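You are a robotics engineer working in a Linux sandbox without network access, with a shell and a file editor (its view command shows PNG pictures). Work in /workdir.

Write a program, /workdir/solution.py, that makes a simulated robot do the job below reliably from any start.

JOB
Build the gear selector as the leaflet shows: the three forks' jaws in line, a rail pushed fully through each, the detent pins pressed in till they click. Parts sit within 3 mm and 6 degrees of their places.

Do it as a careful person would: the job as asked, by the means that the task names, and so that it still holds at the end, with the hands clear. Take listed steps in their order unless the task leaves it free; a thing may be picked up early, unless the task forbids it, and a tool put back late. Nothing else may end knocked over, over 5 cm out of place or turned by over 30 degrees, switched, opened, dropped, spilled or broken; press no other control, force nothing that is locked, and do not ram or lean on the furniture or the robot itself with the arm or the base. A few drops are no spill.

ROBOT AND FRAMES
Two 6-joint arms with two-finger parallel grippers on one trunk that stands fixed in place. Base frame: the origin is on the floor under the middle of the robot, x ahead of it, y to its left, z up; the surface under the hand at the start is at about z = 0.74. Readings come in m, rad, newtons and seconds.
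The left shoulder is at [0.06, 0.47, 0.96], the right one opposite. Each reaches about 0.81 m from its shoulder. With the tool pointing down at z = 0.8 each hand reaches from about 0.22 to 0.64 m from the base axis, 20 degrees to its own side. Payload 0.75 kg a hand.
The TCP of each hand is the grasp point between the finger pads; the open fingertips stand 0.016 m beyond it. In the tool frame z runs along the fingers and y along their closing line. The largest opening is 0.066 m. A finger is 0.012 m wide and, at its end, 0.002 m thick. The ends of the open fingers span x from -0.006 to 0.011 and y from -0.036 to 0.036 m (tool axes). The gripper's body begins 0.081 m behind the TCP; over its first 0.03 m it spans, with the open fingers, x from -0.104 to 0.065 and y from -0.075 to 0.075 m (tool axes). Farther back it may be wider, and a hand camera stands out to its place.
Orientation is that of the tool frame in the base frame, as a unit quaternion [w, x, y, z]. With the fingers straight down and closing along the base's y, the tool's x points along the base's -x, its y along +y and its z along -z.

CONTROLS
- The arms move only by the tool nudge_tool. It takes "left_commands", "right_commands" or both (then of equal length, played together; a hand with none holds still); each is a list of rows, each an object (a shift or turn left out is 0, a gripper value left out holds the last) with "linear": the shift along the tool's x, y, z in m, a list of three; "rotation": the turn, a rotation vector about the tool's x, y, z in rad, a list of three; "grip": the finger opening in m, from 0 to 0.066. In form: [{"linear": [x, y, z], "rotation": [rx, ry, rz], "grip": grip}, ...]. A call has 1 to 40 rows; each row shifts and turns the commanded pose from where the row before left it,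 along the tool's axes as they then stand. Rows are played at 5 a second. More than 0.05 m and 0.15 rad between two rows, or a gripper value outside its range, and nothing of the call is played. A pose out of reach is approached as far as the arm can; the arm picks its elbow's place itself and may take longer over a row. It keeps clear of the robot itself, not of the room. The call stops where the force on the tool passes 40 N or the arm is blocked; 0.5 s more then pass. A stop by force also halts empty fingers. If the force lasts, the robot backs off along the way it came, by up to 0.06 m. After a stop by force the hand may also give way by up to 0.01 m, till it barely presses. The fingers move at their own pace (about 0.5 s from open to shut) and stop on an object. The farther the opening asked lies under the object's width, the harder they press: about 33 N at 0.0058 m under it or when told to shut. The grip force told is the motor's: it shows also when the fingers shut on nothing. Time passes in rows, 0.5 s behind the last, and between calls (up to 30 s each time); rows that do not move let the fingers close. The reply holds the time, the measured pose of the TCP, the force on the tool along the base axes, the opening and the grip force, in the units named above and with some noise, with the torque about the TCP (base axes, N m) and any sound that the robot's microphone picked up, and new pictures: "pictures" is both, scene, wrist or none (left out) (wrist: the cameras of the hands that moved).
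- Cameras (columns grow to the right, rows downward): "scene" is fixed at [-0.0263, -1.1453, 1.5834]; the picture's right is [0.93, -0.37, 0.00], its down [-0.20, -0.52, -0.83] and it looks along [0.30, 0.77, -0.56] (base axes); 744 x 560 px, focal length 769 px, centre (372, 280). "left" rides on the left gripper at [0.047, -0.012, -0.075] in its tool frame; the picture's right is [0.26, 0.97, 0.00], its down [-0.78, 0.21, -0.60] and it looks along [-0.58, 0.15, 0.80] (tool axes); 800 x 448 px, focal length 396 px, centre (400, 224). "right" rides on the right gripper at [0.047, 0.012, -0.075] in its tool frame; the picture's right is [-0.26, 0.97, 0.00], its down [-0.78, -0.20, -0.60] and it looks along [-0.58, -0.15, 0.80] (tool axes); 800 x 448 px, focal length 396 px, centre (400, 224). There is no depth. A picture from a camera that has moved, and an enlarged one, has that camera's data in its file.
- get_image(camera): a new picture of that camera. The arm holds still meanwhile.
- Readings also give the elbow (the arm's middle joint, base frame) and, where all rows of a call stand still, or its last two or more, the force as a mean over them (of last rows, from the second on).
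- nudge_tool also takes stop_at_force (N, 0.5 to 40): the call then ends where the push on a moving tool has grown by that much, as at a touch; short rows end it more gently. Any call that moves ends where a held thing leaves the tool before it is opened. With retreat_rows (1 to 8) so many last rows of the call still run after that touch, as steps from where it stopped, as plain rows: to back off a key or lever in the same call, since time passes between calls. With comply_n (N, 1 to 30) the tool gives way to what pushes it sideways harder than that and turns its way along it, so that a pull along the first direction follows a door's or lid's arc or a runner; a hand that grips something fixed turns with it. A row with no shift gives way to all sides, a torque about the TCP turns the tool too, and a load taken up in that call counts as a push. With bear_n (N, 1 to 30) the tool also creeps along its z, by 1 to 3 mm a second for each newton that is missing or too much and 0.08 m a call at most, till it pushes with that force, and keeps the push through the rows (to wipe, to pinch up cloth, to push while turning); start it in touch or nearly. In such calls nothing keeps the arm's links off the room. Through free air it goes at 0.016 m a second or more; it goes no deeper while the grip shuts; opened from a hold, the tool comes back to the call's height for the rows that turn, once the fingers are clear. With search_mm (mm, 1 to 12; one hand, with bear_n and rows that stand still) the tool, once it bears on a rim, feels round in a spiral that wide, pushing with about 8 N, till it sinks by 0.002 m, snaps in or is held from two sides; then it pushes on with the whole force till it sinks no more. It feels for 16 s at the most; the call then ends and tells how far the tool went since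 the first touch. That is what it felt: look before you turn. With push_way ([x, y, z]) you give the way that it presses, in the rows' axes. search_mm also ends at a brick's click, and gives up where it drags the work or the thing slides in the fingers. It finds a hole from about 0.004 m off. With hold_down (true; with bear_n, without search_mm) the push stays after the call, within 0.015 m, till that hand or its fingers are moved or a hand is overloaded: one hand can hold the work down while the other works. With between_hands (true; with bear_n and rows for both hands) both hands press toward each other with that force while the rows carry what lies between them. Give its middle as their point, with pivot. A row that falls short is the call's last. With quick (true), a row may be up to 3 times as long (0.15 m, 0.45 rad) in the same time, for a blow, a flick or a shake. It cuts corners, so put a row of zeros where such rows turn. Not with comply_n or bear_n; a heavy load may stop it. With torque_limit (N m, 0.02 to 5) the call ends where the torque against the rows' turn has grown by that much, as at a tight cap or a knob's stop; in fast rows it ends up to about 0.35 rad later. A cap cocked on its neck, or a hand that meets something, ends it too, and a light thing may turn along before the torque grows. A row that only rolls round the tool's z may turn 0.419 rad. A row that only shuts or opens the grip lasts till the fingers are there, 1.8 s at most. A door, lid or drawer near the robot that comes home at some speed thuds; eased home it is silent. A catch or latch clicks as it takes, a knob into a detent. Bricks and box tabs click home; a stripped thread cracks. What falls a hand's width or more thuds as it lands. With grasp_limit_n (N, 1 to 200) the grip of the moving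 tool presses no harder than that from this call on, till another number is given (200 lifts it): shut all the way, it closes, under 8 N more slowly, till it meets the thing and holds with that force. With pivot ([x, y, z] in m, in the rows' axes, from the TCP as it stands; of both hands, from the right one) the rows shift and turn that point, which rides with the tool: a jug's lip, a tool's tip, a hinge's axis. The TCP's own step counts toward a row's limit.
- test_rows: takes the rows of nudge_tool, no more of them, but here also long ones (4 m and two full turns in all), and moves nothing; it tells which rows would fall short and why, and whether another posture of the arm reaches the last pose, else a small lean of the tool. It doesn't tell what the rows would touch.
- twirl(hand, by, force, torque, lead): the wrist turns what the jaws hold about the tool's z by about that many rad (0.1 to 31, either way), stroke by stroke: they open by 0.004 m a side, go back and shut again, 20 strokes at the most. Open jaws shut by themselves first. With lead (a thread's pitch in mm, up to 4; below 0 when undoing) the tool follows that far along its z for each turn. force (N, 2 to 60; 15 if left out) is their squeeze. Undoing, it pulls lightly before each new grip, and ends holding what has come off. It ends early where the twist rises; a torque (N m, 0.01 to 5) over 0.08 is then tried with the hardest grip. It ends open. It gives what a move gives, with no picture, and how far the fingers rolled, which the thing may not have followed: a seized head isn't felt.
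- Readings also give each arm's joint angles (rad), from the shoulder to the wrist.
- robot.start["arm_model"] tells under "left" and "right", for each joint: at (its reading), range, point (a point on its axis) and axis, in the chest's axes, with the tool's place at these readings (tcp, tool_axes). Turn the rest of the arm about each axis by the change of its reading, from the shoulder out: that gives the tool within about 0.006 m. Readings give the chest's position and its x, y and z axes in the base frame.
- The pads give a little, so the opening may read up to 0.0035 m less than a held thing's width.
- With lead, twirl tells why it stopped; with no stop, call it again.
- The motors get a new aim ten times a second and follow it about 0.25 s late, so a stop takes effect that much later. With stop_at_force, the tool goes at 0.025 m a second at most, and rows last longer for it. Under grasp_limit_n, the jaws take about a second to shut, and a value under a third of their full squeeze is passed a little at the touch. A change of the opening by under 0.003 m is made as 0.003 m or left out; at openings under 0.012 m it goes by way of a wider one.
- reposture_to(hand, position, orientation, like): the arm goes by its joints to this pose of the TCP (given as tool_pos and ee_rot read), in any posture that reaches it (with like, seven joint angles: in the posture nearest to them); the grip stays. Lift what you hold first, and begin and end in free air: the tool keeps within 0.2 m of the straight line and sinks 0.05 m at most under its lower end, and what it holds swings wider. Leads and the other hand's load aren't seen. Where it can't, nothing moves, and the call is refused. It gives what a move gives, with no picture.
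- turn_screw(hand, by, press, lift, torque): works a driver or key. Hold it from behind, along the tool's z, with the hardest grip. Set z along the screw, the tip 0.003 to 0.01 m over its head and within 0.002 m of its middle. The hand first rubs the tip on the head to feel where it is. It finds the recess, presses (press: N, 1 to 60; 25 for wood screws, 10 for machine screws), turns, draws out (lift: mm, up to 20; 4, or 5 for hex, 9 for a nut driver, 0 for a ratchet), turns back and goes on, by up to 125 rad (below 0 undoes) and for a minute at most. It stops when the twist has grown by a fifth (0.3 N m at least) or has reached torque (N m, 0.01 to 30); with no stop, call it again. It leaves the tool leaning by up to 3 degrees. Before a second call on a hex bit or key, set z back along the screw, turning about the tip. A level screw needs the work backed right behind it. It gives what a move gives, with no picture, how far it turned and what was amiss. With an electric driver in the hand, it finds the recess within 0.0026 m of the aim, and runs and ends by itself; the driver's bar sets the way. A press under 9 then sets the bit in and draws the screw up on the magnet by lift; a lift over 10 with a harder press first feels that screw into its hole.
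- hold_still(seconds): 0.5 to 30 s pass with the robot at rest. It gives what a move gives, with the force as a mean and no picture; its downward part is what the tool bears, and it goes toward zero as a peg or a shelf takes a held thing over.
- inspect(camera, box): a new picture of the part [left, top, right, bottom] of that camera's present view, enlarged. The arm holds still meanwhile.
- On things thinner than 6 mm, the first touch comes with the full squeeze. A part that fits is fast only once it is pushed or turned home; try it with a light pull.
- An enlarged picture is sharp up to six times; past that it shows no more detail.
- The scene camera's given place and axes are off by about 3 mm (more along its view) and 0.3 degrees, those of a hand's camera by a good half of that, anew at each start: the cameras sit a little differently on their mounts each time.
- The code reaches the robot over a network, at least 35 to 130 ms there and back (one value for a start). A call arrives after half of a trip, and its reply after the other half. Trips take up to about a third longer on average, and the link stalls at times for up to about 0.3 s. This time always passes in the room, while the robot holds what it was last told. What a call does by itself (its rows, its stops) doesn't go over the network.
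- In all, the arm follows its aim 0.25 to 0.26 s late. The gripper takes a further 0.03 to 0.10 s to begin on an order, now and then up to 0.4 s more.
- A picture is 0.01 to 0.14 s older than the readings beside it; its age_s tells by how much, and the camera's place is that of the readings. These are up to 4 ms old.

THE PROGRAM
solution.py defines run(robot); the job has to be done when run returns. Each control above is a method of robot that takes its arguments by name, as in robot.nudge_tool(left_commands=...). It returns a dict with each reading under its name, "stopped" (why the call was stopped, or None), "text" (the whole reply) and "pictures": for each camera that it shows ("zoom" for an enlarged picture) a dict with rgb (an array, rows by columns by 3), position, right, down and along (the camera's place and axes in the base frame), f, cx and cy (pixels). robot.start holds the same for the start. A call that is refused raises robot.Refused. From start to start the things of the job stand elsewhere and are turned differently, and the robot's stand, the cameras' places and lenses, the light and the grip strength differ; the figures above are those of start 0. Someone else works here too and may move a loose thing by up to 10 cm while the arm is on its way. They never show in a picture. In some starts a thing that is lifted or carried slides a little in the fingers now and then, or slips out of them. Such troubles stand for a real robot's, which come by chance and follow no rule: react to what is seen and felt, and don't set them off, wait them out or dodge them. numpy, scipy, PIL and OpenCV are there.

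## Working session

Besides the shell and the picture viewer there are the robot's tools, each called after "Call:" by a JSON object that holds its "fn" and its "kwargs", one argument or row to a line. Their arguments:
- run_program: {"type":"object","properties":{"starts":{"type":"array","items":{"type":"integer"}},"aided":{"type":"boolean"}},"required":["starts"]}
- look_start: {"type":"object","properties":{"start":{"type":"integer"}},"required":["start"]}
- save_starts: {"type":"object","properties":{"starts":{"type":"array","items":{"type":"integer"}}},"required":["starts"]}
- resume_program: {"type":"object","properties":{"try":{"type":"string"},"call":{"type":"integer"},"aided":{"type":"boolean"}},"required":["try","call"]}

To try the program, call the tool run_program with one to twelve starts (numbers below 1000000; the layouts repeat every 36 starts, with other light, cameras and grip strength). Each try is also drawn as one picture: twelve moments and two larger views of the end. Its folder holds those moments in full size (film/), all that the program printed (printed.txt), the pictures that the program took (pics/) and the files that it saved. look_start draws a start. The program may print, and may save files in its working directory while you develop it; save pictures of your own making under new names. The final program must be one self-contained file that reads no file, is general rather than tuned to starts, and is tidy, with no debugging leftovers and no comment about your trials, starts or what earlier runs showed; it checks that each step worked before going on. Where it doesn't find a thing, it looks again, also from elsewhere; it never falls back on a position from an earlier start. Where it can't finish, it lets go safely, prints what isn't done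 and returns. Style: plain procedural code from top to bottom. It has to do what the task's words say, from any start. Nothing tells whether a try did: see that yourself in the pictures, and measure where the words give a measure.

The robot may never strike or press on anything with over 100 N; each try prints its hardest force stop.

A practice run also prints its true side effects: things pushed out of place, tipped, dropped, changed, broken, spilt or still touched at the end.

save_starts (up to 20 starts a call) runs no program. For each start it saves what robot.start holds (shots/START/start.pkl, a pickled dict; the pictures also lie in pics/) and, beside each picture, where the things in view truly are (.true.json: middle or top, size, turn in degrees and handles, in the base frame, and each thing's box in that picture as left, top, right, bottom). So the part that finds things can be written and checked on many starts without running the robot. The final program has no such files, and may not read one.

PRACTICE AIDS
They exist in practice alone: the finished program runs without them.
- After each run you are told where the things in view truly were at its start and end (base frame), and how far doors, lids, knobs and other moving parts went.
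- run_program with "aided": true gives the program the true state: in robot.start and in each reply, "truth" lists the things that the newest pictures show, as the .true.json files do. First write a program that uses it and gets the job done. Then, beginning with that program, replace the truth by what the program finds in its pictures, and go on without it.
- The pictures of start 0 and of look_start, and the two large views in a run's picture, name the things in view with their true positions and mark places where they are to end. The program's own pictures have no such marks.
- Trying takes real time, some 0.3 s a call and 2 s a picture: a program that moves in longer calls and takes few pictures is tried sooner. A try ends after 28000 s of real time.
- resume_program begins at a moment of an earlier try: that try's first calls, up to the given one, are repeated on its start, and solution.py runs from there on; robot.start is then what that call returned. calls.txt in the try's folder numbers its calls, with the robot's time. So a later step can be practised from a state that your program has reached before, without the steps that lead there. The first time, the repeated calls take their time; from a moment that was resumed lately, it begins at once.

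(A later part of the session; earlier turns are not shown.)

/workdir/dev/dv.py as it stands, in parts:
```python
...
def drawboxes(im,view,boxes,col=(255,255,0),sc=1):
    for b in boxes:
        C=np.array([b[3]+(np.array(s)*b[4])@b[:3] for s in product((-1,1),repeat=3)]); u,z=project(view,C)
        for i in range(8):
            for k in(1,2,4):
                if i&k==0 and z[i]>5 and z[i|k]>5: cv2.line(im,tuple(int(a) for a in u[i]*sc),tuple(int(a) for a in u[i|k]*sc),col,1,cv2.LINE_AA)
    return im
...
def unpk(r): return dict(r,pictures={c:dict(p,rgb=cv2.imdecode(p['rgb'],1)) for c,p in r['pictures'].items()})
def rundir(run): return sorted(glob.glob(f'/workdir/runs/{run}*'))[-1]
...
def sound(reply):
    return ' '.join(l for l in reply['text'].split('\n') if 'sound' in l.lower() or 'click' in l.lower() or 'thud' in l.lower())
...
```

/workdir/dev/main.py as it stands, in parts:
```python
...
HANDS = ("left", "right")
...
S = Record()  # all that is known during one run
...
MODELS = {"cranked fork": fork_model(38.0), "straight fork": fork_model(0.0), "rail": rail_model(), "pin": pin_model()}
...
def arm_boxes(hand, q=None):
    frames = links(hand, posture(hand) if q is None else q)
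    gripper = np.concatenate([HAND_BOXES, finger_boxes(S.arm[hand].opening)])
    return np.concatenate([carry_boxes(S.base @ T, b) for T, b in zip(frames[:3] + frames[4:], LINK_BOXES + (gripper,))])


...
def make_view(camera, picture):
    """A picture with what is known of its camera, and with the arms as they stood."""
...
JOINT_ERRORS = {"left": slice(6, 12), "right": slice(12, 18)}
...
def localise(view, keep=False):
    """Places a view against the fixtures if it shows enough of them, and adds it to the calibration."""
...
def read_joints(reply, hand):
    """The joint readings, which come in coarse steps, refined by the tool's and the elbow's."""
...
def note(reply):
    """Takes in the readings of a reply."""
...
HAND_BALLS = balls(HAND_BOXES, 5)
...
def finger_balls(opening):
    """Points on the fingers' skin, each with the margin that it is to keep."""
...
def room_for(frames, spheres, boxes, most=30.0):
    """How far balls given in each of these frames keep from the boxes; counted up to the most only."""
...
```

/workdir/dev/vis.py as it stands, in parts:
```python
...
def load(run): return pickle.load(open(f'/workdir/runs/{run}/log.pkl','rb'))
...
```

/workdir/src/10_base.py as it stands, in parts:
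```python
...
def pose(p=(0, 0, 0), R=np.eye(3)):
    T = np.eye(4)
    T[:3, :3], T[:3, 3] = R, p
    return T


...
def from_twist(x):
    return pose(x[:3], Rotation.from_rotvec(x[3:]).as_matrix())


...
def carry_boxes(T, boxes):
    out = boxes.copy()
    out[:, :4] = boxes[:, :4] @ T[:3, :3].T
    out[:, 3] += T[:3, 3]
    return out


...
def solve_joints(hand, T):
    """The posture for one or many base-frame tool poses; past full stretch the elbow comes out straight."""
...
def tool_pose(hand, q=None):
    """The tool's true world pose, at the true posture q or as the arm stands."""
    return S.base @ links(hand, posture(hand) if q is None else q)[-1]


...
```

```bash
cd /workdir; cat src/90_run.py dev/dv.py dev/lg.sh dev/pics.py dev/build.sh dev/ed.py
```

```text
# --------------------------------------------------------------------------------------------------- job

def begin(robot):
    S.__dict__.clear()
    S.robot, S.base, S.errors, S.parts, S.leaflet, S.mount, S.white = robot, None, np.zeros(36), [], None, {}, {}
    S.arm, S.last_seen = {hand: Record(held=None, way_out=None) for hand in HANDS}, None
    note(robot.start)
    for hand in HANDS:
        S.mount[hand] = inv(links(hand, S.arm[hand].reading)[-1]) @ told_pose(robot.start["pictures"][hand])


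def choose_parking(hand):
    """The folded posture that hides least of the bench from the scene camera."""
    eye = 1000 * np.array(S.robot.start["pictures"]["scene"]["position"])
    spots = np.array([(x, y, BENCH_HEIGHT) for x in range(260, 700, 50) for y in range(-400, 401, 50)], float)
    outward = np.sign(SHOULDER[hand][1])

    def hides(q):
        frames = links(hand, q)
        boxes = [carry_boxes(T, b) for T, b in zip(frames[1:3] + frames[4:], LINK_BOXES[1:] + (HAND_BOXES,))]
        return hidden(spots, eye, np.concatenate(boxes)).mean() + 0.02 * abs(q[0] - outward * 0.5)

    return min((np.array([outward * waist, -1.0, 2.35, 0, 1.2, 0]) for waist in (-1.2, -0.8, 0.1, 0.5, 0.9, 1.3)), key=hides)


def get_bearings():
    """Folds the arms away, finds the housing, and calibrates both arms on it."""
    for hand in HANDS:
        S.arm[hand].parked = choose_parking(hand)
        reposture(hand, S.arm[hand].parked)
    S.scene = find_housing(S.robot.get_image(camera="scene")["pictures"]["scene"])
    S.leaflet = find_leaflet([S.scene])
    views = [S.scene]
    for hand in HANDS:
        side = np.array([1, np.sign(SHOULDER[hand][1]), 1])
        for target, wish, distance in (((0, 30, 30), (-0.5, 0.5, 1), 400), ((0, 0, 30), (-0.9, 0.1, 1), 330), ((0, 40, 30), (0.1, 1, 1), 300),
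                                       ((30, 200, 0), (-0.3, 0.1, 1), 330), ((0, 0, 30), (-0.1, 0, 1), 280), ((0, 0, 30), (-0.8, 0.9, 1), 280)):
            if look_at(hand, side * target, distance, 2 * unit(side * wish)):
                views.append(picture_from(hand))
        park(hand)
    S.fixes = []
    for view in views:
        view.T = predict_camera(view)[0]
        localise(view, keep=True)
    calibrate()
    balance_white(views)
    return views


def survey(views):
    """Looks over the bench, more and more closely, till all the parts are known."""
    views, tried = views + scene_tiles(), []
    if S.last_seen is not None:
        hand, spot = nearer_hand(S.last_seen), S.last_seen * (1, 1, 0)
        for wish in (Z - 0.6 * X, Z + 0.7 * Y, Z - 0.7 * Y):
            if look_at(hand, spot, 320, wish):
                views.append(picture_from(hand))
    S.last_seen = None
    detect_parts(views)
    while missing() and len(tried) < 16:
        more = look_where_unseen(views, tried) + look_where_unseen(views, tried)
        if not more:
            break
        views += more
        detect_parts(views)
    park_both()


def check_bench():
    """Examines anew any part that the scene camera shows less plainly than it did the last time."""
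    views = scene_tiles()
    for part in list(S.parts):
        result = fit_part(part.kind, part.T, views, believe(0.5, 0.5, 0.5, 0.5, 0.5, 0.5), part, (1.0, 0.8))
        was, part.plain = part.plain, result.quality
        if result.count > 15 and result.quality < 0.6 * was:
            examine(part)


def shortfall(part, place):
    """How far a part still has to go along its way into a place, or None if it isn't on that way."""
    if part.kind != place.kind:
        return None
    model = MODELS[part.kind]
    gap = place.T[:3, 3] - part.T[:3, 3]
    if model.round:
        mouth = carry(inv(part.T), carry(place.T, model.key) - ENTRY[part.kind] * place.way)
        entered = norm(mouth[:2]) < 4.5 and 0 < mouth[2] < model.key[2] - 2 and part.T[:3, 2] @ place.way > 0.93
    else:
        entered = norm(gap) < 2.5 and min(offset(T, place.T)[1] for T in like_poses(part.kind, part.T)) < 4
    return gap @ place.way if entered else None


def open_places():
    """The places that aren't filled yet, in the leaflet's order, each with the part that is on its way in."""
    found = []
    for part in S.parts:
        part.done = any(shortfall(part, place) is not None for place in PLACES)
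    for place in PLACES:
        part = next((part for part in S.parts if shortfall(part, place) is not None), None)
        if part is None or shortfall(part, place) > SEATED[place.kind]:
            found.append((place, part))
    return found


PLACES = make_places()


def work_on(place, part):
    """Does the next thing that a place needs."""
    if part is not None:
        (push_rail if place.kind == "rail" else press_pin)(part, place)
        return
    move = plan_move(place)
    if not move.part.exact:
        before = move.part.T = move.take.T
        examine(move.part)
        distance, angle = offset(before, move.part.T)
        if distance > 1.2 or angle > 2.5:
            return
        move.take.T = move.part.T
    make_move(move)


def tidy_up():
    """Gets both hands into the open, empty and parked; a part still held is laid on the bench."""
    for hand in HANDS:
        withdraw(hand)
    for hand in HANDS:
        check_hold(hand)
        part = S.arm[hand].held
        if part is not None:
            park(OTHER[hand])
            grasp = grasp_now(part, S.arm[hand].planned_grasp)
            holds = ((best_hold(hand, grasp, station, part, LEAVING), station) for station in bench_stations(part, 250))
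            hold, station = next((pair for pair in holds if pair[0] is not None), (None, None))
            if hold is None:
                raise Trouble(f"no place to lay the {part.kind} down")
            set_down(hold, station)
    park_both()


def assemble():
    troubles = 0
    while troubles < 8:
        try:
            tidy_up()
            check_bench()
            if S.last_seen is not None:
                survey([])
            to_do = open_places()
            if not to_do:
                break
            work_on(*to_do[0])
        except (Trouble, S.robot.Refused) as trouble:
            print("trouble:", trouble)
            troubles += 1
    print("left to do:", [place.kind for place, _ in open_places()])


def run(robot):
    begin(robot)
    survey(get_bearings())
    assemble()
import sys,pickle,json,glob,time,os
sys.path.insert(0,'/workdir/dev')
import numpy as np, cv2
import main as M
from main import *
from vis import mont
np.set_printoptions(linewidth=200,suppress=True,precision=2)
def start_of(n): return pickle.load(open(f'/workdir/shots/{n%36}/start.pkl','rb'))
def truth_of(n):
    out={}
    for f in glob.glob(f'/workdir/shots/{n%36}/pics/*.true.json'):
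        for t in json.load(open(f))['things']: out[(t['name'],)+tuple(t['centre'])]=t
    return list(out.values())
def origin_of(n):
    c=min((t['centre'] for t in truth_of(n) if t['name']=='cranked fork'),key=lambda c:c[0])
    return np.array([c[0]*1e3-85,c[1]*1e3-235.5,740])
def draw(view,items,sc=1,occl=True):
    im=cv2.resize(view.rgb,None,fx=sc,fy=sc,interpolation=cv2.INTER_CUBIC)
    for model,T in items:
        sh=shown_edges(model,T,view,view.arms if occl else None)
        for p,w in zip(sh.pixels,sh.weight): cv2.circle(im,tuple(int(a) for a in np.round((p*sc-.5)*8)),8,(255,0,0) if w==1 else (0,80,255),-1,cv2.LINE_AA,3)
    return im
def drawboxes(im,view,boxes,col=(255,255,0),sc=1):
    for b in boxes:
        C=np.array([b[3]+(np.array(s)*b[4])@b[:3] for s in product((-1,1),repeat=3)]); u,z=project(view,C)
        for i in range(8):
            for k in(1,2,4):
                if i&k==0 and z[i]>5 and z[i|k]>5: cv2.line(im,tuple(int(a) for a in u[i]*sc),tuple(int(a) for a in u[i|k]*sc),col,1,cv2.LINE_AA)
    return im
class Rec:
    def __init__(s,robot):
        s._r=robot; s.start=robot.start; s.Refused=robot.Refused; s.calls=[]
    def __getattr__(s,name):
        def f(**k):
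            try: r=getattr(s._r,name)(**k)
            except s.Refused as e: s.calls.append((name,k,e.args)); raise
            s.calls.append((name,k,r)); return r
        return f
    def save(s,extra=None):
        def pk(r):
            if not isinstance(r,dict): return r
            return dict(r,pictures={c:dict(p,rgb=cv2.imencode('.png',p['rgb'],[cv2.IMWRITE_PNG_COMPRESSION,1])[1]) for c,p in (r.get('pictures') or {}).items()})
        pickle.dump(dict(start=pk(s.start),calls=[(n,k,pk(r)) for n,k,r in s.calls],extra=extra),open('rec.pkl','wb'))
class End(BaseException): pass
def unpk(r): return dict(r,pictures={c:dict(p,rgb=cv2.imdecode(p['rgb'],1)) for c,p in r['pictures'].items()})
def rundir(run): return sorted(glob.glob(f'/workdir/runs/{run}*'))[-1]
class Replay:
    class Refused(Exception): pass
    def __init__(s,run=None,stop=None,start=None):
        if start is not None: s.start=start; return
        d=pickle.load(open(rundir(run)+'/rec.pkl','rb')); s.start=unpk(d['start']); s.calls=d['calls']; s.i=0; s.stop=stop or len(s.calls); s.extra=d['extra']; s.n=int(rundir(run).split('start')[-1])
    def __getattr__(s,name):
        def f(**k):
            if s.i>=s.stop or s.calls[s.i][0]!=name: raise End(s.i,name)
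            r=s.calls[s.i][2]; s.i+=1
            if not isinstance(r,dict): raise s.Refused(*r)
            return unpk(r)
        return f
def ncall(): return len(getattr(S.robot,'calls',[])) if 'i' not in vars(S.robot) else S.robot.i
D6=np.array([1,1,1,57.3,57.3,57.3])
def verbose():
    if hasattr(M,'_v'): return
    M._v=1
    def patch(name,after=None,before=None):
        f=getattr(M,name)
        def g(*a,**k):
            fr=sys._getframe(1); pre=before(fr,*a,**k) if before else None
            try: r=f(*a,**k)
            except Trouble as e:
                if not hasattr(e,'told'): e.told=1; LOG('TROUBLE in',name,ncall(),e)
                raise
            if after: after(fr,pre,r,*a,**k)
            return r
        setattr(M,name,g)
    def loc(fr,T0,v,*a,**k):
        d=to_twist(inv(T0)@v.T); LOG('  view call',ncall()-1,v.camera,'q %.2f n %d'%(v.quality,v.count),'corr %.1fmm %.2fdeg'%(norm(d[:3]),norm(d[3:])/DEG))
    patch('localise',loc,lambda fr,v,**k: predict_camera(v)[0])
    def st(fr,pre,r,hand,*a,**k):
        L=fr.f_locals
        if fr.f_code.co_name=='creep': logstep(hand,L['end'],L['way'],L['key'],L['behind'],LAST[0])
        else: LOG('    stir',ncall()-1,(carry(tool_pose(hand),L['key'])-L['start']).round(1),np.round(LAST[0][hand+'_ft_force']))
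    patch('steer',st)
    def nt(fr,pre,r,*a):
        LAST[0]=r
        if sound(r): LOG('  SOUND',ncall()-1,sound(r))
    patch('note',nt)
    def snap(fr,*a):
        if isinstance(S.robot,Rec): pickle.dump({k:v for k,v in vars(S).items() if k!='robot'},open('snap%d.pkl'%ncall(),'wb'))
    patch('work_on',None,snap)
    def fp(fr,pre,r,kind,T,views,belief,but=None,*a,**k):
        who=fr.f_code.co_name
        if who=='<genexpr>': who=fr.f_back.f_code.co_name
        if who in('refit','measure_held'):
            d=to_twist(inv(but.T)@r.T) if who=='refit' else to_twist(inv(tool_pose(fr.f_locals['hand']))@r.T@but.grasp)
            LOG(' ',who,ncall(),kind,'q %.2f n %d doubt %.2f'%(r.quality,r.count,doubt_about(but,r.information+belief)[0]),(d*D6).round(1),' '.join('%s%.2f'%(v.camera[0],f/max(s,1)) for v,f,s in zip(views,r.found,r.sought)))
        if who=='check_bench' and r.quality<0.75*but.plain: LOG('  bench',kind,'q %.2f n %d was %.2f'%(r.quality,r.count,but.plain))
    patch('fit_part',fp)
    patch('survey',lambda *a,**k: inventory(),lambda *a,**k: LOG('SURVEY',ncall()))
    patch('make_move',None,lambda fr,m: LOG('MOVE',ncall(),describe(m),'cpu %d'%time.process_time()))
    for n in('push_rail','press_pin'): patch(n,None,lambda fr,*a,n=n: LOG(n.upper(),ncall()))
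    def ex(fr,pre,r,part):
        near=min((p for p in PLACES if p.kind==part.kind),key=lambda p: norm(p.T[:3,3]-part.T[:3,3]))
        LOG(' examined',ncall(),part.kind,middle_of(part).round(1),part.T[:3,2].round(3),'short',shortfall(part,near),(part.T[:3,3]-near.T[:3,3]).round(1) if shortfall(part,near) is not None else '')
    patch('examine',ex)
    patch('set_grip',lambda fr,pre,r,hand,o: LOG(' grip',ncall()-1,hand,o,'->',round(r,1)))
    patch('creep',lambda fr,pre,r,*a,**k: LOG(' crept',ncall()-1,fr.f_code.co_name,'left %.1f'%r))
    for n in('plan_move','tidy_up','take_hold','set_down','check_bench'): patch(n)
VIEWS=[]; LAST=[None]
LOGF=[None]
def LOG(*a):
    if LOGF[0] is None: print(*a)
    else: print(*a,file=LOGF[0],flush=True)
def wrap(body):
    def run(robot):
        r=Rec(robot); LOGF[0]=open('log.txt','w'); verbose(); VIEWS.clear()
        try: body(r)
        finally: r.save()
    return run
def resumed(run,call):
    def body(robot):
        S.__dict__.update(pickle.load(open(rundir(run)+'/snap%d.pkl'%call,'rb'))); S.robot=robot; robot.calls+=[('',{},None)]*call; M.assemble()
    return wrap(body)
def replay(body,run,stop=None,quiet=False):
    r=Replay(run,stop); VIEWS.clear()
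    verbose()
    if quiet: LOGF[0]=open(os.devnull,'w')
    try: body(r)
    except End as e: print('replay ended',e.args)
    LOGF[0]=None
    return r
def truth_parts(things,origin):
    out=[]
    for t in things:
        c=np.array(t['centre'])*1e3-origin; yaw=t['yaw']*DEG; d=np.array([np.cos(yaw),np.sin(yaw),0]); n=t['name']
        if n=='cranked fork': out.append(Record(kind=n,T=pose(c)@turn(2,yaw+np.pi/2)@shift(-30.5,0,-55)))
        elif n=='straight fork':
            T=pose(c)@turn(2,yaw+np.pi/2)@shift(z=-55)
            out.append(Record(kind=n,T=T,tilt=t['tilt']))
        elif n=='shift rail':
            if c[2]<8.4: d[2]=0.0145
            out.append(Record(kind='rail',T=along_z(c,-d,np.cross(Z,d))@shift(z=-112.5)))
        elif n=='detent pin': out.append(Record(kind='pin',T=along_z(c,d,np.cross(Z,d))@shift(z=-14)))
    for p in out: p.done=p.clicked=p.exact=False; p.plain=0; p.quality=1
    return out
def ortho(v,T,x0,x1,z0,z1,y=0,sc=6,step=5,gamma=0.8):
    a,b=np.meshgrid(np.arange(x0,x1,1/sc),np.arange(z1,z0,-1/sc)); u,_=project(v,carry(T,np.dstack([a,0*a+y,b])))
    im=cv2.remap(np.uint8(255*(v.rgb/255)**gamma),(u[...,0]-.5).astype('f'),(u[...,1]-.5).astype('f'),cv2.INTER_CUBIC)
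    for x in range(x0,x1,step):
        for z in range(z1,z0,-step): cv2.circle(im,((x-x0)*sc,(z1-z)*sc),2 if x%10==0 and z%10==0 else 1,(255,0,0),-1)
    for x in range(x0,x1,10): cv2.putText(im,str(x),((x-x0)*sc,12),0,.45,(255,255,0))
    for z in range(z1,z0,-10): cv2.putText(im,str(z),(0,(z1-z)*sc),0,.45,(255,255,0))
    return im
def load_det(n):
    d=pickle.load(open(f'/workdir/tmp/det{n}.pkl','rb'))
    S.base,S.errors,S.white,S.arm,S.mount=d['base'],d['errors'],d['white'],d['arm'],d['mount']; S.parts=[]; S.leaflet=None
    return d['views'],d['first']
def compare(n,parts=None):
    tp=truth_parts(truth_of(n),origin_of(n)); parts=S.parts if parts is None else parts; out=[]
    mid=lambda p: carry(p.T,MODELS[p.kind].middle)
    used=set()
    for t in tp:
        c=[(norm(mid(p)-mid(t)),k) for k,p in enumerate(parts) if p.kind==t.kind]
        if not c or min(c)[0]>40: out.append('%s MISSING@%s'%(t.kind[:3],mid(t).round())); continue
        d,k=min(c); p=parts[k]; used.add(k)
        ax=2 if MODELS[p.kind].round else 0
        a=np.degrees(np.arccos(np.clip(p.T[:3,ax]@t.T[:3,ax],-1,1)))
        if p.kind=='straight fork': a=min(a,180-a)
        out.append('%s %.1f/%.0f q%.2f'%(t.kind[:3],d,a,p.quality))
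    for k,p in enumerate(parts):
        if k not in used: out.append('EXTRA %s@%s q%.2f'%(p.kind[:3],mid(p).round(),p.quality))
    return ' | '.join(out)
LEAF={0:(0.775,-0.036,-83),8:(0.774,-0.133,-77),10:(0.739,-0.107,-102),14:(0.751,-0.191,-89),21:(0.658,-0.267,-91),29:(0.727,-0.236,-92),4:(0.786,-0.16,-103),5:(0.75,-0.128,-90),12:(0.735,0.132,-98),20:(0.743,0.036,-92)}
def true_leaflet(n):
    x,y,a=LEAF[n%36]; return pose(np.array([x*1e3,y*1e3,740])-origin_of(n))@turn(2,(a+90)*DEG)@shift(-96)
def views_of(run,stop=None,log=False,hook=None):
    """re-localise every picture of a run, whatever the moves were"""
    d=pickle.load(open(rundir(run)+'/rec.pkl','rb')); begin(Replay(start=unpk(d['start']))); out=[]
    for i,(name,k,r) in enumerate(d['calls'][:stop]):
        if not isinstance(r,dict): continue
        if 'left_opening' in r: note(r)
        if r.get('pictures'):
            r=unpk(r)
            for c,p in r['pictures'].items():
                cam=k['camera'] if c=='zoom' else c
                if S.base is None: v=find_housing(p)
                else:
                    v=make_view(cam,p); T0=v.T; v=M.localise(v); dd=to_twist(inv(T0)@v.T)
                    if log: print(len(out),'call',i,cam,'q %.2f n %d corr %.1fmm %.2fdeg'%(v.quality,v.count,norm(dd[:3]),norm(dd[3:])/DEG))
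                v.call=i; out.append(v)
                if hook: hook(v,len(out)-1)
    return out
def fake_state(n):
    """a world with the true parts of layout n, arms parked"""
    begin(Replay(start=start_of(n))); S.base=S.first_base=pose(-origin_of(n)); S.fixes=[]
    S.parts=truth_parts(truth_of(n),origin_of(n))
    for t in truth_of(n):
        if t['name']=='leaflet': LEAF[n%36]=(t['centre'][0],t['centre'][1],t['yaw'])
    S.leaflet=true_leaflet(n) if n%36 in LEAF else pose(np.array([660,-100,740])-origin_of(n))
    for h in HANDS: S.arm[h].reading=S.arm[h].parked=choose_parking(h)
def describe(m):
    t=m.take.T@m.take.grasp.T; l=m.leave.T@m.leave.grasp.T
    return '%s %s%s c%.1f(%.1f+%.1f) w%d tilt %d/%d'%(m.part.kind[:3],m.take.hand[0],'' if m.station.home else ' RELAY',m.cost,m.take.cost,m.leave.cost,m.take.grasp.width,np.degrees(np.arccos(-t[2,2])),np.degrees(np.arccos(min(1,-l[2,2]))))

def logstep(hand,end,way,key,asked,reply):
    d=carry(tool_pose(hand),key)-carry(end,key); left=-d@way; r=to_twist(tool_pose(hand)@inv(end))[3:]*1e3
    LOG('    step %d behind %.1f left %.1f side'%(ncall()-1,asked,left),(d+left*way).round(1),'rot',r.round(),'F',np.round(reply[hand+'_ft_force'],0),reply['stopped'] or '')
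def sound(reply):
    return ' '.join(l for l in reply['text'].split('\n') if 'sound' in l.lower() or 'click' in l.lower() or 'thud' in l.lower())
def inventory():
    for p in S.parts: LOG('part',p.kind,middle_of(p).round(1),p.T[:3,2].round(2),'%.2f'%p.quality)
def joint_log(run):
    """per nudge/reposture call: (call, hand, aim, reading before, reading after, rows, reply text)"""
    d=pickle.load(open(rundir(run)+'/rec.pkl','rb')); out=[]; cmd={}; rd=read_joints
    last={h:rd(d['start'],h) for h in HANDS}
    for i,(name,k,r) in enumerate(d['calls']):
        if not isinstance(r,dict): continue
        if name=='reposture_to':
            w,x,y,z=k['orientation']; cmd[k['hand']]=pose(np.array(k['position'])*1e3,Rotation.from_quat([x,y,z,w]).as_matrix())
        if name=='nudge_tool':
            for h in HANDS:
                if h+'_commands' in k and h in cmd:
                    for row in k[h+'_commands']:
                        cmd[h]=cmd[h]@from_twist(np.r_[np.array(row.get('linear',[0,0,0]))*1e3,row.get('rotation',[0,0,0])])
                    if r['stopped'] or 'bear_n' in k: del cmd[h]
                    else: out.append(Record(call=i,hand=h,aim=solve_joints(h,cmd[h]),before=last[h],after=rd(r,h),rows=len(k[h+'_commands']),opening=r[h+'_opening'],t=r['t'],force=np.array(r[h+'_ft_force'])))
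        if 'left_opening' in r: last={h:rd(r,h) for h in HANDS}
    return out
#!/bin/bash
# brief log of a run
grep -v "view call\|  step\|measure_held\|  refit\| grip \|take_hold left\|^part" /workdir/runs/$1*/log.txt | cut -c1-${2:-130}
from dv import *
d=pickle.load(open(rundir(sys.argv[1])+'/rec.pkl','rb')); ims=[]
if sys.argv[2]=='list':
    print([(i,n[0],k['camera']) for i,(n,k,r) in enumerate(d['calls']) if int(sys.argv[3])<=i<=int(sys.argv[4]) and isinstance(r,dict) and r.get('pictures')]); sys.exit()
for i in map(int,sys.argv[2:]):
    im=list(unpk(d['calls'][i][2])['pictures'].values())[0]['rgb']; im=cv2.resize(im,(640,int(640*im.shape[0]/im.shape[1]))); im=np.uint8(255*(im/255)**.8)
    cv2.putText(im,str(i),(5,20),0,.7,(255,255,0),2); ims.append(im)
h=max(i.shape[0] for i in ims); ims=[np.pad(i,((0,h-i.shape[0]),(0,0),(0,0))) for i in ims]+[np.zeros((h,640,3),np.uint8)]*(len(ims)%2)
cv2.imwrite('/workdir/tmp/a.png',np.vstack([np.hstack(ims[k:k+2]) for k in range(0,len(ims),2)])[...,::-1])
#!/bin/bash
cat /workdir/src/*.py > /workdir/dev/main.py
def sub(f,a,b,cnt=1):
    f=path(f); s=open(f).read(); assert a in s,(f,a); open(f,'w').write(s.replace(a,b,cnt))
def cut(f,a,b,new):
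    f=path(f); s=open(f).read(); i=s.index(a); j=s.index(b,i+1) if b else len(s); open(f,'w').write(s[:i]+new+s[j:])
def path(f):
    import glob
    return glob.glob('/workdir/src/%d_*.py'%f)[0] if isinstance(f,int) else '/workdir/'+f
```

```bash
cd /workdir; export OMP_NUM_THREADS=1 OPENBLAS_NUM_THREADS=1; python dev/pics.py 022_start5 list 360 440; grep -n "" runs/022_start5/log.txt | sed -n '/MOVE 38/,+75p' | cut -c1-150 | head -120; bash dev/lg.sh 022_start5 | head -40
```

```text
[(360, 'i', 'scene'), (362, 'g', 'scene'), (363, 'i', 'scene'), (364, 'i', 'scene'), (367, 'g', 'right'), (368, 'i', 'right'), (369, 'i', 'right'), (372, 'g', 'scene'), (373, 'i', 'scene'), (374, 'i', 'scene'), (375, 'i', 'scene'), (376, 'i', 'scene'), (379, 'g', 'right'), (380, 'i', 'right'), (396, 'g', 'right'), (397, 'i', 'right'), (399, 'g', 'scene'), (400, 'i', 'scene'), (401, 'i', 'scene'), (405, 'g', 'left'), (406, 'i', 'left'), (407, 'i', 'left'), (410, 'g', 'left'), (411, 'i', 'left'), (412, 'i', 'left'), (415, 'g', 'left'), (416, 'i', 'left'), (417, 'i', 'left')]
SURVEY 38
 examined 68 cranked fork [ 84.4 231.8  62.8] [-0.  0.  1.] short None 
MOVE 75 cra l c2.3(0.3+1.5) w10 tilt 15/14 cpu 67
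 crept 106 feed_in left 0.1
 crept 112 feed_in left 6.5
    stir 113 [-0.7 -0.3 -0.1] [ 4. -6. 11.]
    stir 114 [-1.6  0.1 -2.8] [-4.  5.  1.]
    stir 115 [-1.5  0.8 -3.8] [-2.  3.  0.]
 crept 118 feed_in left 0.7
 examined 131 cranked fork [-11.8  22.4  78.7] [-0.01  0.    1.  ] short 0.5833556147625423 [-0.1  0.3  0.6]
 examined 145 straight fork [ -7.5 295.3  58.9] [-0.01 -0.01  1.  ] short None 
MOVE 152 str l c2.6(0.4+1.7) w10 tilt 29/29 cpu 74
 crept 184 feed_in left 0.1
 crept 192 feed_in left 0.6
 examined 205 straight fork [ -0.  -19.7  78.4] [-0.01 -0.    1.  ] short 0.4068538401196342 [0.3 0.3 0.4]
 examined 223 cranked fork [144.3 232.   63.2] [-0. -0.  1.] short None 
MOVE 230 cra l RELAY c4.4(0.4+1.5) w10 tilt 30/29 cpu 84
 crept 264 feed_in left -0.1
 crept 268 feed_in left 0.3
 examined 281 cranked fork [-135.2  -60.4   58.3] [-0.01  0.    1.  ] short None 
MOVE 288 cra r c2.0(0.3+1.3) w10 tilt 0/0 cpu 88
 crept 333 feed_in left -1.6
 crept 341 feed_in left 0.7
 examined 354 cranked fork [ 11.5 -61.3  78.8] [-0.01  0.    1.  ] short 1.005913747782877 [0.6 0.2 1. ]
 examined 370 rail [  25.7 -364.4    8.8] [-0.17 -0.99 -0.01] short None 
MOVE 377 rai r c1.6(0.3+1.3) w12 tilt 14/14 cpu 103
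 crept 426 feed_in left -0.6
 crept 435 feed_in left 103.1
    stir 436 [-0.1  0.1 -0.1] [ -9. -12.  -0.]
    stir 437 [ 1.7  0.5 -4.8] [ 5. -9. -2.]
    stir 438 [-0.2  0.4 -2.1] [ -9. -13.  -2.]
    stir 439 [ -0.1   1.7 -10.2] [ 8. -4. -2.]
    stir 440 [-3.2  1.3 -8.5] [ -5. -10.  -5.]
 crept 441 feed_in left 101.7
 crept 493 feed_in left 0.1
 crept 503 feed_in left 99.2
    stir 504 [-0.5  0.1 -0.3] [ -9. -15.  -0.]
    stir 505 [ 2.2  0.8 -4.3] [  4. -11.  -2.]
    stir 506 [-0.4  0.6 -2.4] [ -8. -15.  -1.]
    stir 507 [  0.1   1.7 -10.3] [ 6. -9. -4.]
```

```bash
cd /workdir; export OMP_NUM_THREADS=1 OPENBLAS_NUM_THREADS=1; python dev/pics.py 022_start5 372 399 405 410 415 396
```

```text
(no output)
```

View /workdir/tmp/a.png

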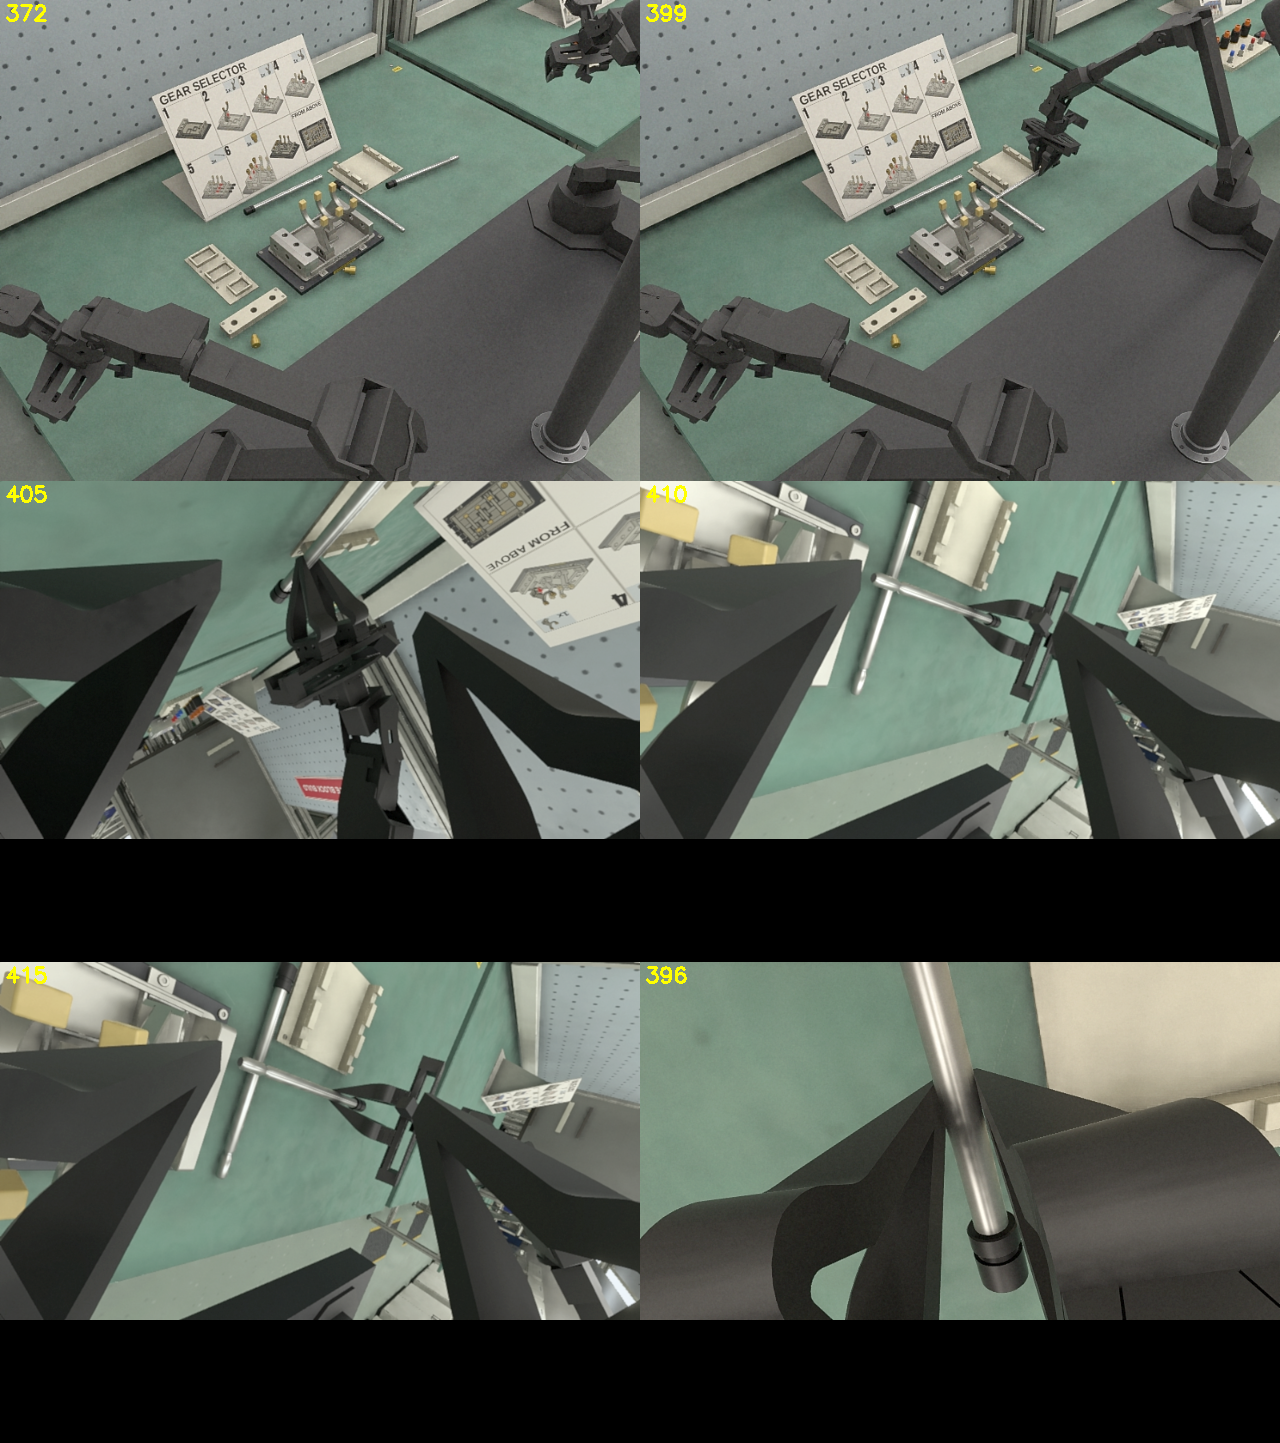

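```bash
cd /workdir; export OMP_NUM_THREADS=1 OPENBLAS_NUM_THREADS=1; cat dev/x8.py; cat runs/023_start5/log.txt | cut -c1-170 | head -60; python dev/pics.py 023_start5 list 0 1000;  python dev/pics.py 022_start5 list 436 520
```

```text
from dv import *
def look(tag):
    rail=S.arm['right'].held; fork=min((p for p in S.parts if 'fork' in p.kind),key=lambda p:p.T[1,3])
    v=picture_from('scene'); u,z=project(v,np.array([20,-70,75.])); h=v.size*75*v.f/z/v.size[1]; zoom=enlarge(v,[*(u-h),*(u+h)])
    r=M.fit(MODELS[fork.kind],fork.T,[zoom],believe(.5,.5,.5,8,2,2),all_screens(fork),(6,4,2.5,1.5,1)); fork.T=r.T
    tip=carry(rail.T,225*Z); rep=LAST[0]
    LOG(tag,ncall(),'tip',(tip-[38,-73.6,40]).round(1),'dir',(rail.T[:3,2]*1e3).round()[[0,2]],'F',np.round(rep['right_ft_force']),'fork top',(carry(r.T,np.array([38,0,100]))-[0,-62,120]).round(1),'q%.2f'%r.quality)
def body(robot):
    S.__dict__.update(pickle.load(open(rundir('022_start5')+'/snap431.pkl','rb'))); S.robot=robot
    c=S.L['creep']; look('start')
    steer('right',5*Y,np.eye(4))
    for k in range(16):
        steer('right',1.2*Y,np.eye(4)); look(k)
  view call 1 scene q 0.61 n 1177 corr 1.0mm 0.05deg
start 3 tip [  0.2 -10.7  -0.2] dir [-4. -0.] F [-7. -2. -0.] fork top [ 0.2 -0.8 -0.8] q0.07
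  view call 6 scene q 0.61 n 1170 corr 1.0mm 0.05deg
0 8 tip [ 0.7 -4.6 -0.3] dir [-4. -0.] F [-6. -3. -0.] fork top [ 0.3 -0.7 -1.6] q0.09
  view call 10 scene q 0.61 n 1174 corr 1.0mm 0.05deg
1 12 tip [ 0.8 -3.2 -0.4] dir [-5. -0.] F [-5. -1.  0.] fork top [ 0.1 -0.  -1.8] q0.09
  view call 14 scene q 0.61 n 1175 corr 1.0mm 0.05deg
2 16 tip [ 0.7 -2.4 -0.5] dir [-6. -1.] F [-6. -3.  1.] fork top [ 0.4 -3.3 -2.6] q0.08
  view call 18 scene q 0.62 n 1171 corr 1.0mm 0.05deg
3 20 tip [ 1.  -2.2 -0.6] dir [-7. -2.] F [-5. -4. -0.] fork top [ 1.2 -7.2 -3.4] q0.09
  view call 22 scene q 0.61 n 1172 corr 0.9mm 0.05deg
4 24 tip [ 1.4 -2.  -0.7] dir [-7. -3.] F [-6. -4.  0.] fork top [ 1.3 -8.1 -3.4] q0.10
  view call 26 scene q 0.62 n 1171 corr 0.9mm 0.05deg
5 28 tip [ 1.4 -1.6 -0.8] dir [-8. -4.] F [-5. -5. -0.] fork top [ 2.  -7.9 -2.6] q0.11
  view call 30 scene q 0.62 n 1171 corr 0.9mm 0.05deg
6 32 tip [ 1.7 -1.4 -1.3] dir [-8. -7.] F [-6. -6.  0.] fork top [ 3.1 -7.8 -2. ] q0.10
  view call 34 scene q 0.62 n 1173 corr 0.9mm 0.05deg
7 36 tip [ 1.9 -0.9 -1.1] dir [-9. -6.] F [-7. -7.  2.] fork top [ 3.9 -7.  -1.5] q0.12
  view call 38 scene q 0.62 n 1173 corr 0.9mm 0.05deg
8 40 tip [ 1.9 -0.6 -1.6] dir [-10.  -7.] F [-5. -6.  0.] fork top [ 3.9 -6.8 -1.3] q0.13
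  view call 42 scene q 0.62 n 1172 corr 0.9mm 0.05deg
9 44 tip [ 2.1 -0.6 -1.9] dir [-10.  -9.] F [-5. -8.  0.] fork top [ 4.1 -6.4 -1.2] q0.12
  view call 46 scene q 0.62 n 1170 corr 0.9mm 0.05deg
10 48 tip [ 2.5 -0.3 -2.5] dir [ -9. -11.] F [-7. -9.  0.] fork top [ 4.1 -6.5 -1.1] q0.12
  view call 50 scene q 0.61 n 1169 corr 0.9mm 0.05deg
11 52 tip [ 2.6 -0.  -3.5] dir [ -9. -13.] F [ -7. -10.   1.] fork top [ 3.9 -6.7 -1.2] q0.12
  view call 54 scene q 0.62 n 1168 corr 0.9mm 0.05deg
12 56 tip [ 2.6  0.2 -3.7] dir [-10. -14.] F [ -6. -10.  -0.] fork top [ 4.  -6.7 -1.1] q0.12
  view call 58 scene q 0.62 n 1169 corr 0.9mm 0.05deg
13 60 tip [ 2.8  0.5 -4.2] dir [-11. -15.] F [ -8. -11.   0.] fork top [ 4.  -6.6 -1.1] q0.12
  view call 62 scene q 0.62 n 1170 corr 0.9mm 0.05deg
14 64 tip [ 2.9  0.9 -4.3] dir [-11. -15.] F [ -6. -11.   0.] fork top [ 3.6 -7.1 -1.2] q0.12
  view call 66 scene q 0.61 n 1167 corr 0.9mm 0.05deg
15 68 tip [ 3.   1.7 -4.9] dir [-10. -17.] F [ -6. -13.   1.] fork top [ 3.5 -7.5 -1.2] q0.12
[(1, 'g', 'scene'), (2, 'i', 'scene'), (6, 'g', 'scene'), (7, 'i', 'scene'), (10, 'g', 'scene'), (11, 'i', 'scene'), (14, 'g', 'scene'), (15, 'i', 'scene'), (18, 'g', 'scene'), (19, 'i', 'scene'), (22, 'g', 'scene'), (23, 'i', 'scene'), (26, 'g', 'scene'), (27, 'i', 'scene'), (30, 'g', 'scene'), (31, 'i', 'scene'), (34, 'g', 'scene'), (35, 'i', 'scene'), (38, 'g', 'scene'), (39, 'i', 'scene'), (42, 'g', 'scene'), (43, 'i', 'scene'), (46, 'g', 'scene'), (47, 'i', 'scene'), (50, 'g', 'scene'), (51, 'i', 'scene'), (54, 'g', 'scene'), (55, 'i', 'scene'), (58, 'g', 'scene'), (59, 'i', 'scene'), (62, 'g', 'scene'), (63, 'i', 'scene'), (66, 'g', 'scene'), (67, 'i', 'scene')]
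[(444, 'g', 'right'), (445, 'i', 'right'), (447, 'g', 'scene'), (448, 'i', 'scene'), (451, 'g', 'left'), (452, 'i', 'left'), (453, 'i', 'left'), (456, 'g', 'left'), (457, 'i', 'left'), (458, 'i', 'left'), (461, 'g', 'left'), (462, 'i', 'left'), (463, 'i', 'left'), (467, 'g', 'right'), (468, 'i', 'right'), (470, 'g', 'scene'), (473, 'g', 'left'), (474, 'i', 'left'), (475, 'i', 'left'), (478, 'g', 'left'), (479, 'i', 'left'), (480, 'i', 'left'), (483, 'g', 'left'), (484, 'i', 'left'), (485, 'i', 'left'), (512, 'g', 'right'), (513, 'i', 'right'), (515, 'g', 'scene'), (516, 'i', 'scene'), (519, 'g', 'left'), (520, 'i', 'left')]
```

```bash
cd /workdir; export OMP_NUM_THREADS=1 OPENBLAS_NUM_THREADS=1; python dev/pics.py 023_start5 1 2 19 67
```

```text
(no output)
```

View /workdir/tmp/a.png

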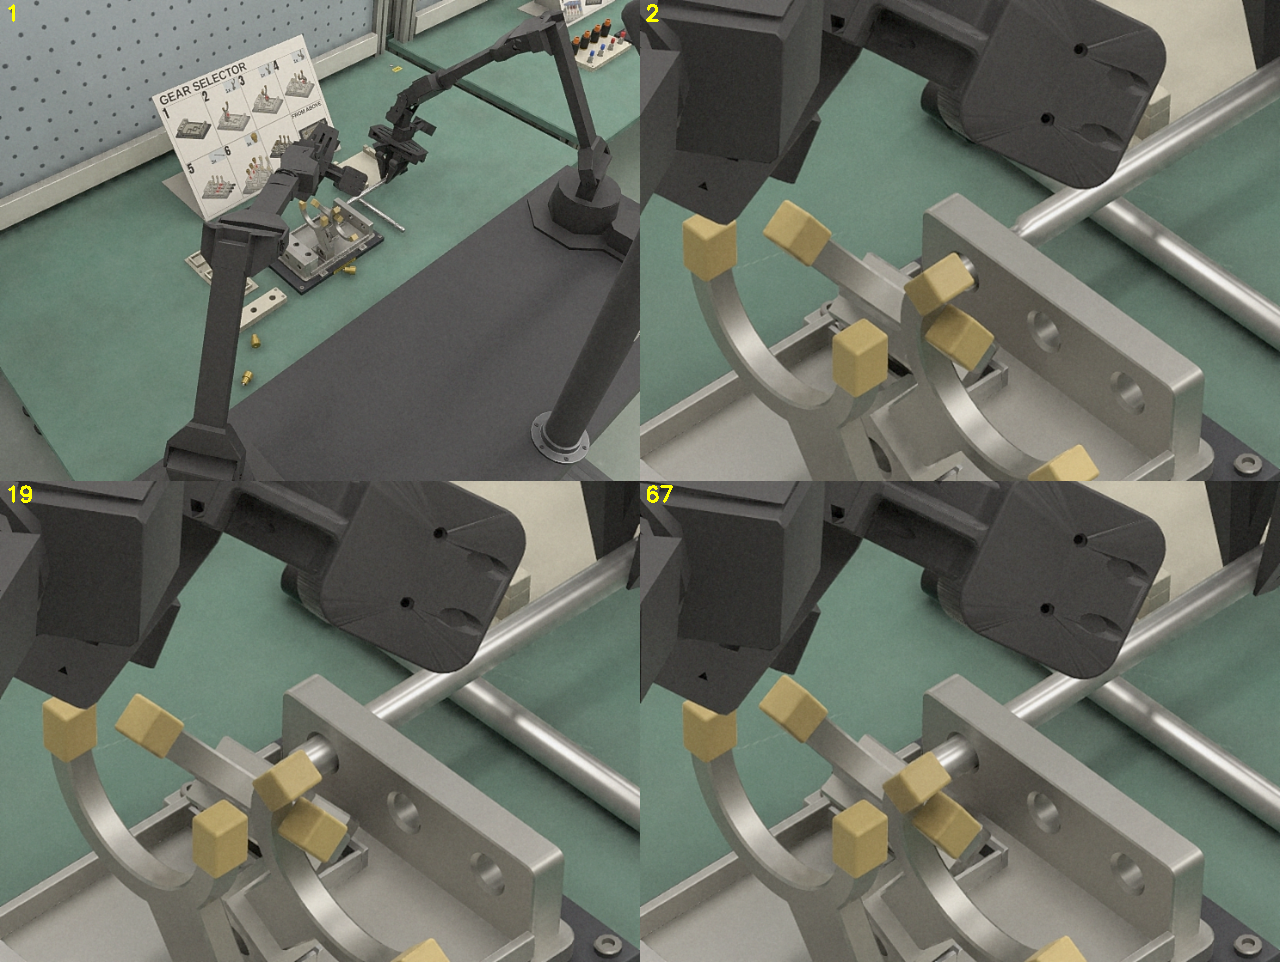

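```bash
cd /workdir; export OMP_NUM_THREADS=1 OPENBLAS_NUM_THREADS=1; cat > dev/t40.py <<'E'
from dv import *
S.__dict__.update(pickle.load(open(rundir('022_start5')+'/snap431.pkl','rb')))
d=pickle.load(open(rundir('023_start5')+'/rec.pkl','rb'))
note(d['calls'][0][2])
v=M.localise(make_view('scene',unpk(d['calls'][1][2])['pictures']['scene']))
z=make_view('scene',unpk(d['calls'][2][2])['pictures']['zoom']); z.T=v.T@inv(v.told)@z.told
a=drawboxes(cv2.resize(v.rgb,None,fx=3,fy=3),v,arm_boxes('left')[:9],sc=3)[300:1100,600:1500]
b=drawboxes(cv2.resize(z.rgb,None,fx=1.43,fy=1.43),z,arm_boxes('left')[:9],sc=1.43)[:800]
cv2.imwrite('tmp/a.png',np.hstack([a,b])[...,::-1])
# clearance along commanded rows
d=pickle.load(open(rundir('022_start5')+'/rec.pkl','rb')); cmd={}
forks=np.concatenate([carry_boxes(p.T,MODELS[p.kind].boxes) for p in S.parts if 'fork' in p.kind])
for i,(name,k,r) in enumerate(d['calls'][:431]):
    if not isinstance(r,dict): continue
    if name=='reposture_to':
        w,x,y,z=k['orientation']; cmd[k['hand']]=pose(np.array(k['position'])*1e3,Rotation.from_quat([x,y,z,w]).as_matrix())
    if name=='nudge_tool':
        for h in HANDS:
            if h+'_commands' in k:
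                out=[]
                for row in k[h+'_commands']:
                    cmd[h]=cmd[h]@from_twist(np.r_[np.array(row.get('linear',[0,0,0]))*1e3,row.get('rotation',[0,0,0])])
                    if i>400 and h=='left':
                        q=solve_joints(h,cmd[h])+S.errors[JOINT_ERRORS[h]]; T=tool_pose(h,q)
                        out.append(int(min(room_for(T[None],np.r_[HAND_BALLS,finger_balls(66)],forks,99)[0],99)))
                if out: print(i,h,out,'t',r['t'],r['stopped'],'cmd',tool_pose(h,q)[:3,3].round(),'act',tool_pose(h,read_joints(r,h)+S.errors[JOINT_ERRORS[h]])[:3,3].round(), q.round(2))
    if 400<i and 'left_opening' in r and name!='nudge_tool': print(i,name,r['t'],sound(r))
E
python dev/t40.py
```

```text
402 left [99, 99, 99, 99, 99, 99, 99, 99, 99, 99, 99, 99, 99, 99, 99, 99, 99, 99, 99, 99, 99, 99, 99, 99, 99, 99, 99, 99, 99, 99, 99, 99, 99, 87, 73, 60, 48, 42, 32, 33] t 683.1 None cmd [-17. -90. 181.] act [-17. -86. 168.] [-1.23  0.97  0.75  0.88  0.81 -0.37]
403 left [45, 48, 51, 57, 61, 61] t 684.9 None cmd [ -99. -146.  133.] act [ -99. -143.  119.] [-1.37  1.13  0.62  0.96  0.78 -0.4 ]
404 hold_still 686.1 
408 left [57, 74, 72, 71, 70, 66, 58, 50, 42, 36, 29, 24, 23, 25, 27, 32, 37, 43, 50, 55, 57, 61, 65, 70, 74, 76, 76] t 692.7 None cmd [ 31. -26. 246.] act [ 29. -27. 209.] [-0.96  0.64  1.12  0.01  0.46  1.86]
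409 hold_still 693.8 
413 left [46, 45, 45, 45, 45] t 696.0 None cmd [ 32. -26. 214.] act [ 30. -25. 205.] [-0.96  0.68  1.12  0.01  0.46  1.85]
414 hold_still 697.1 
```

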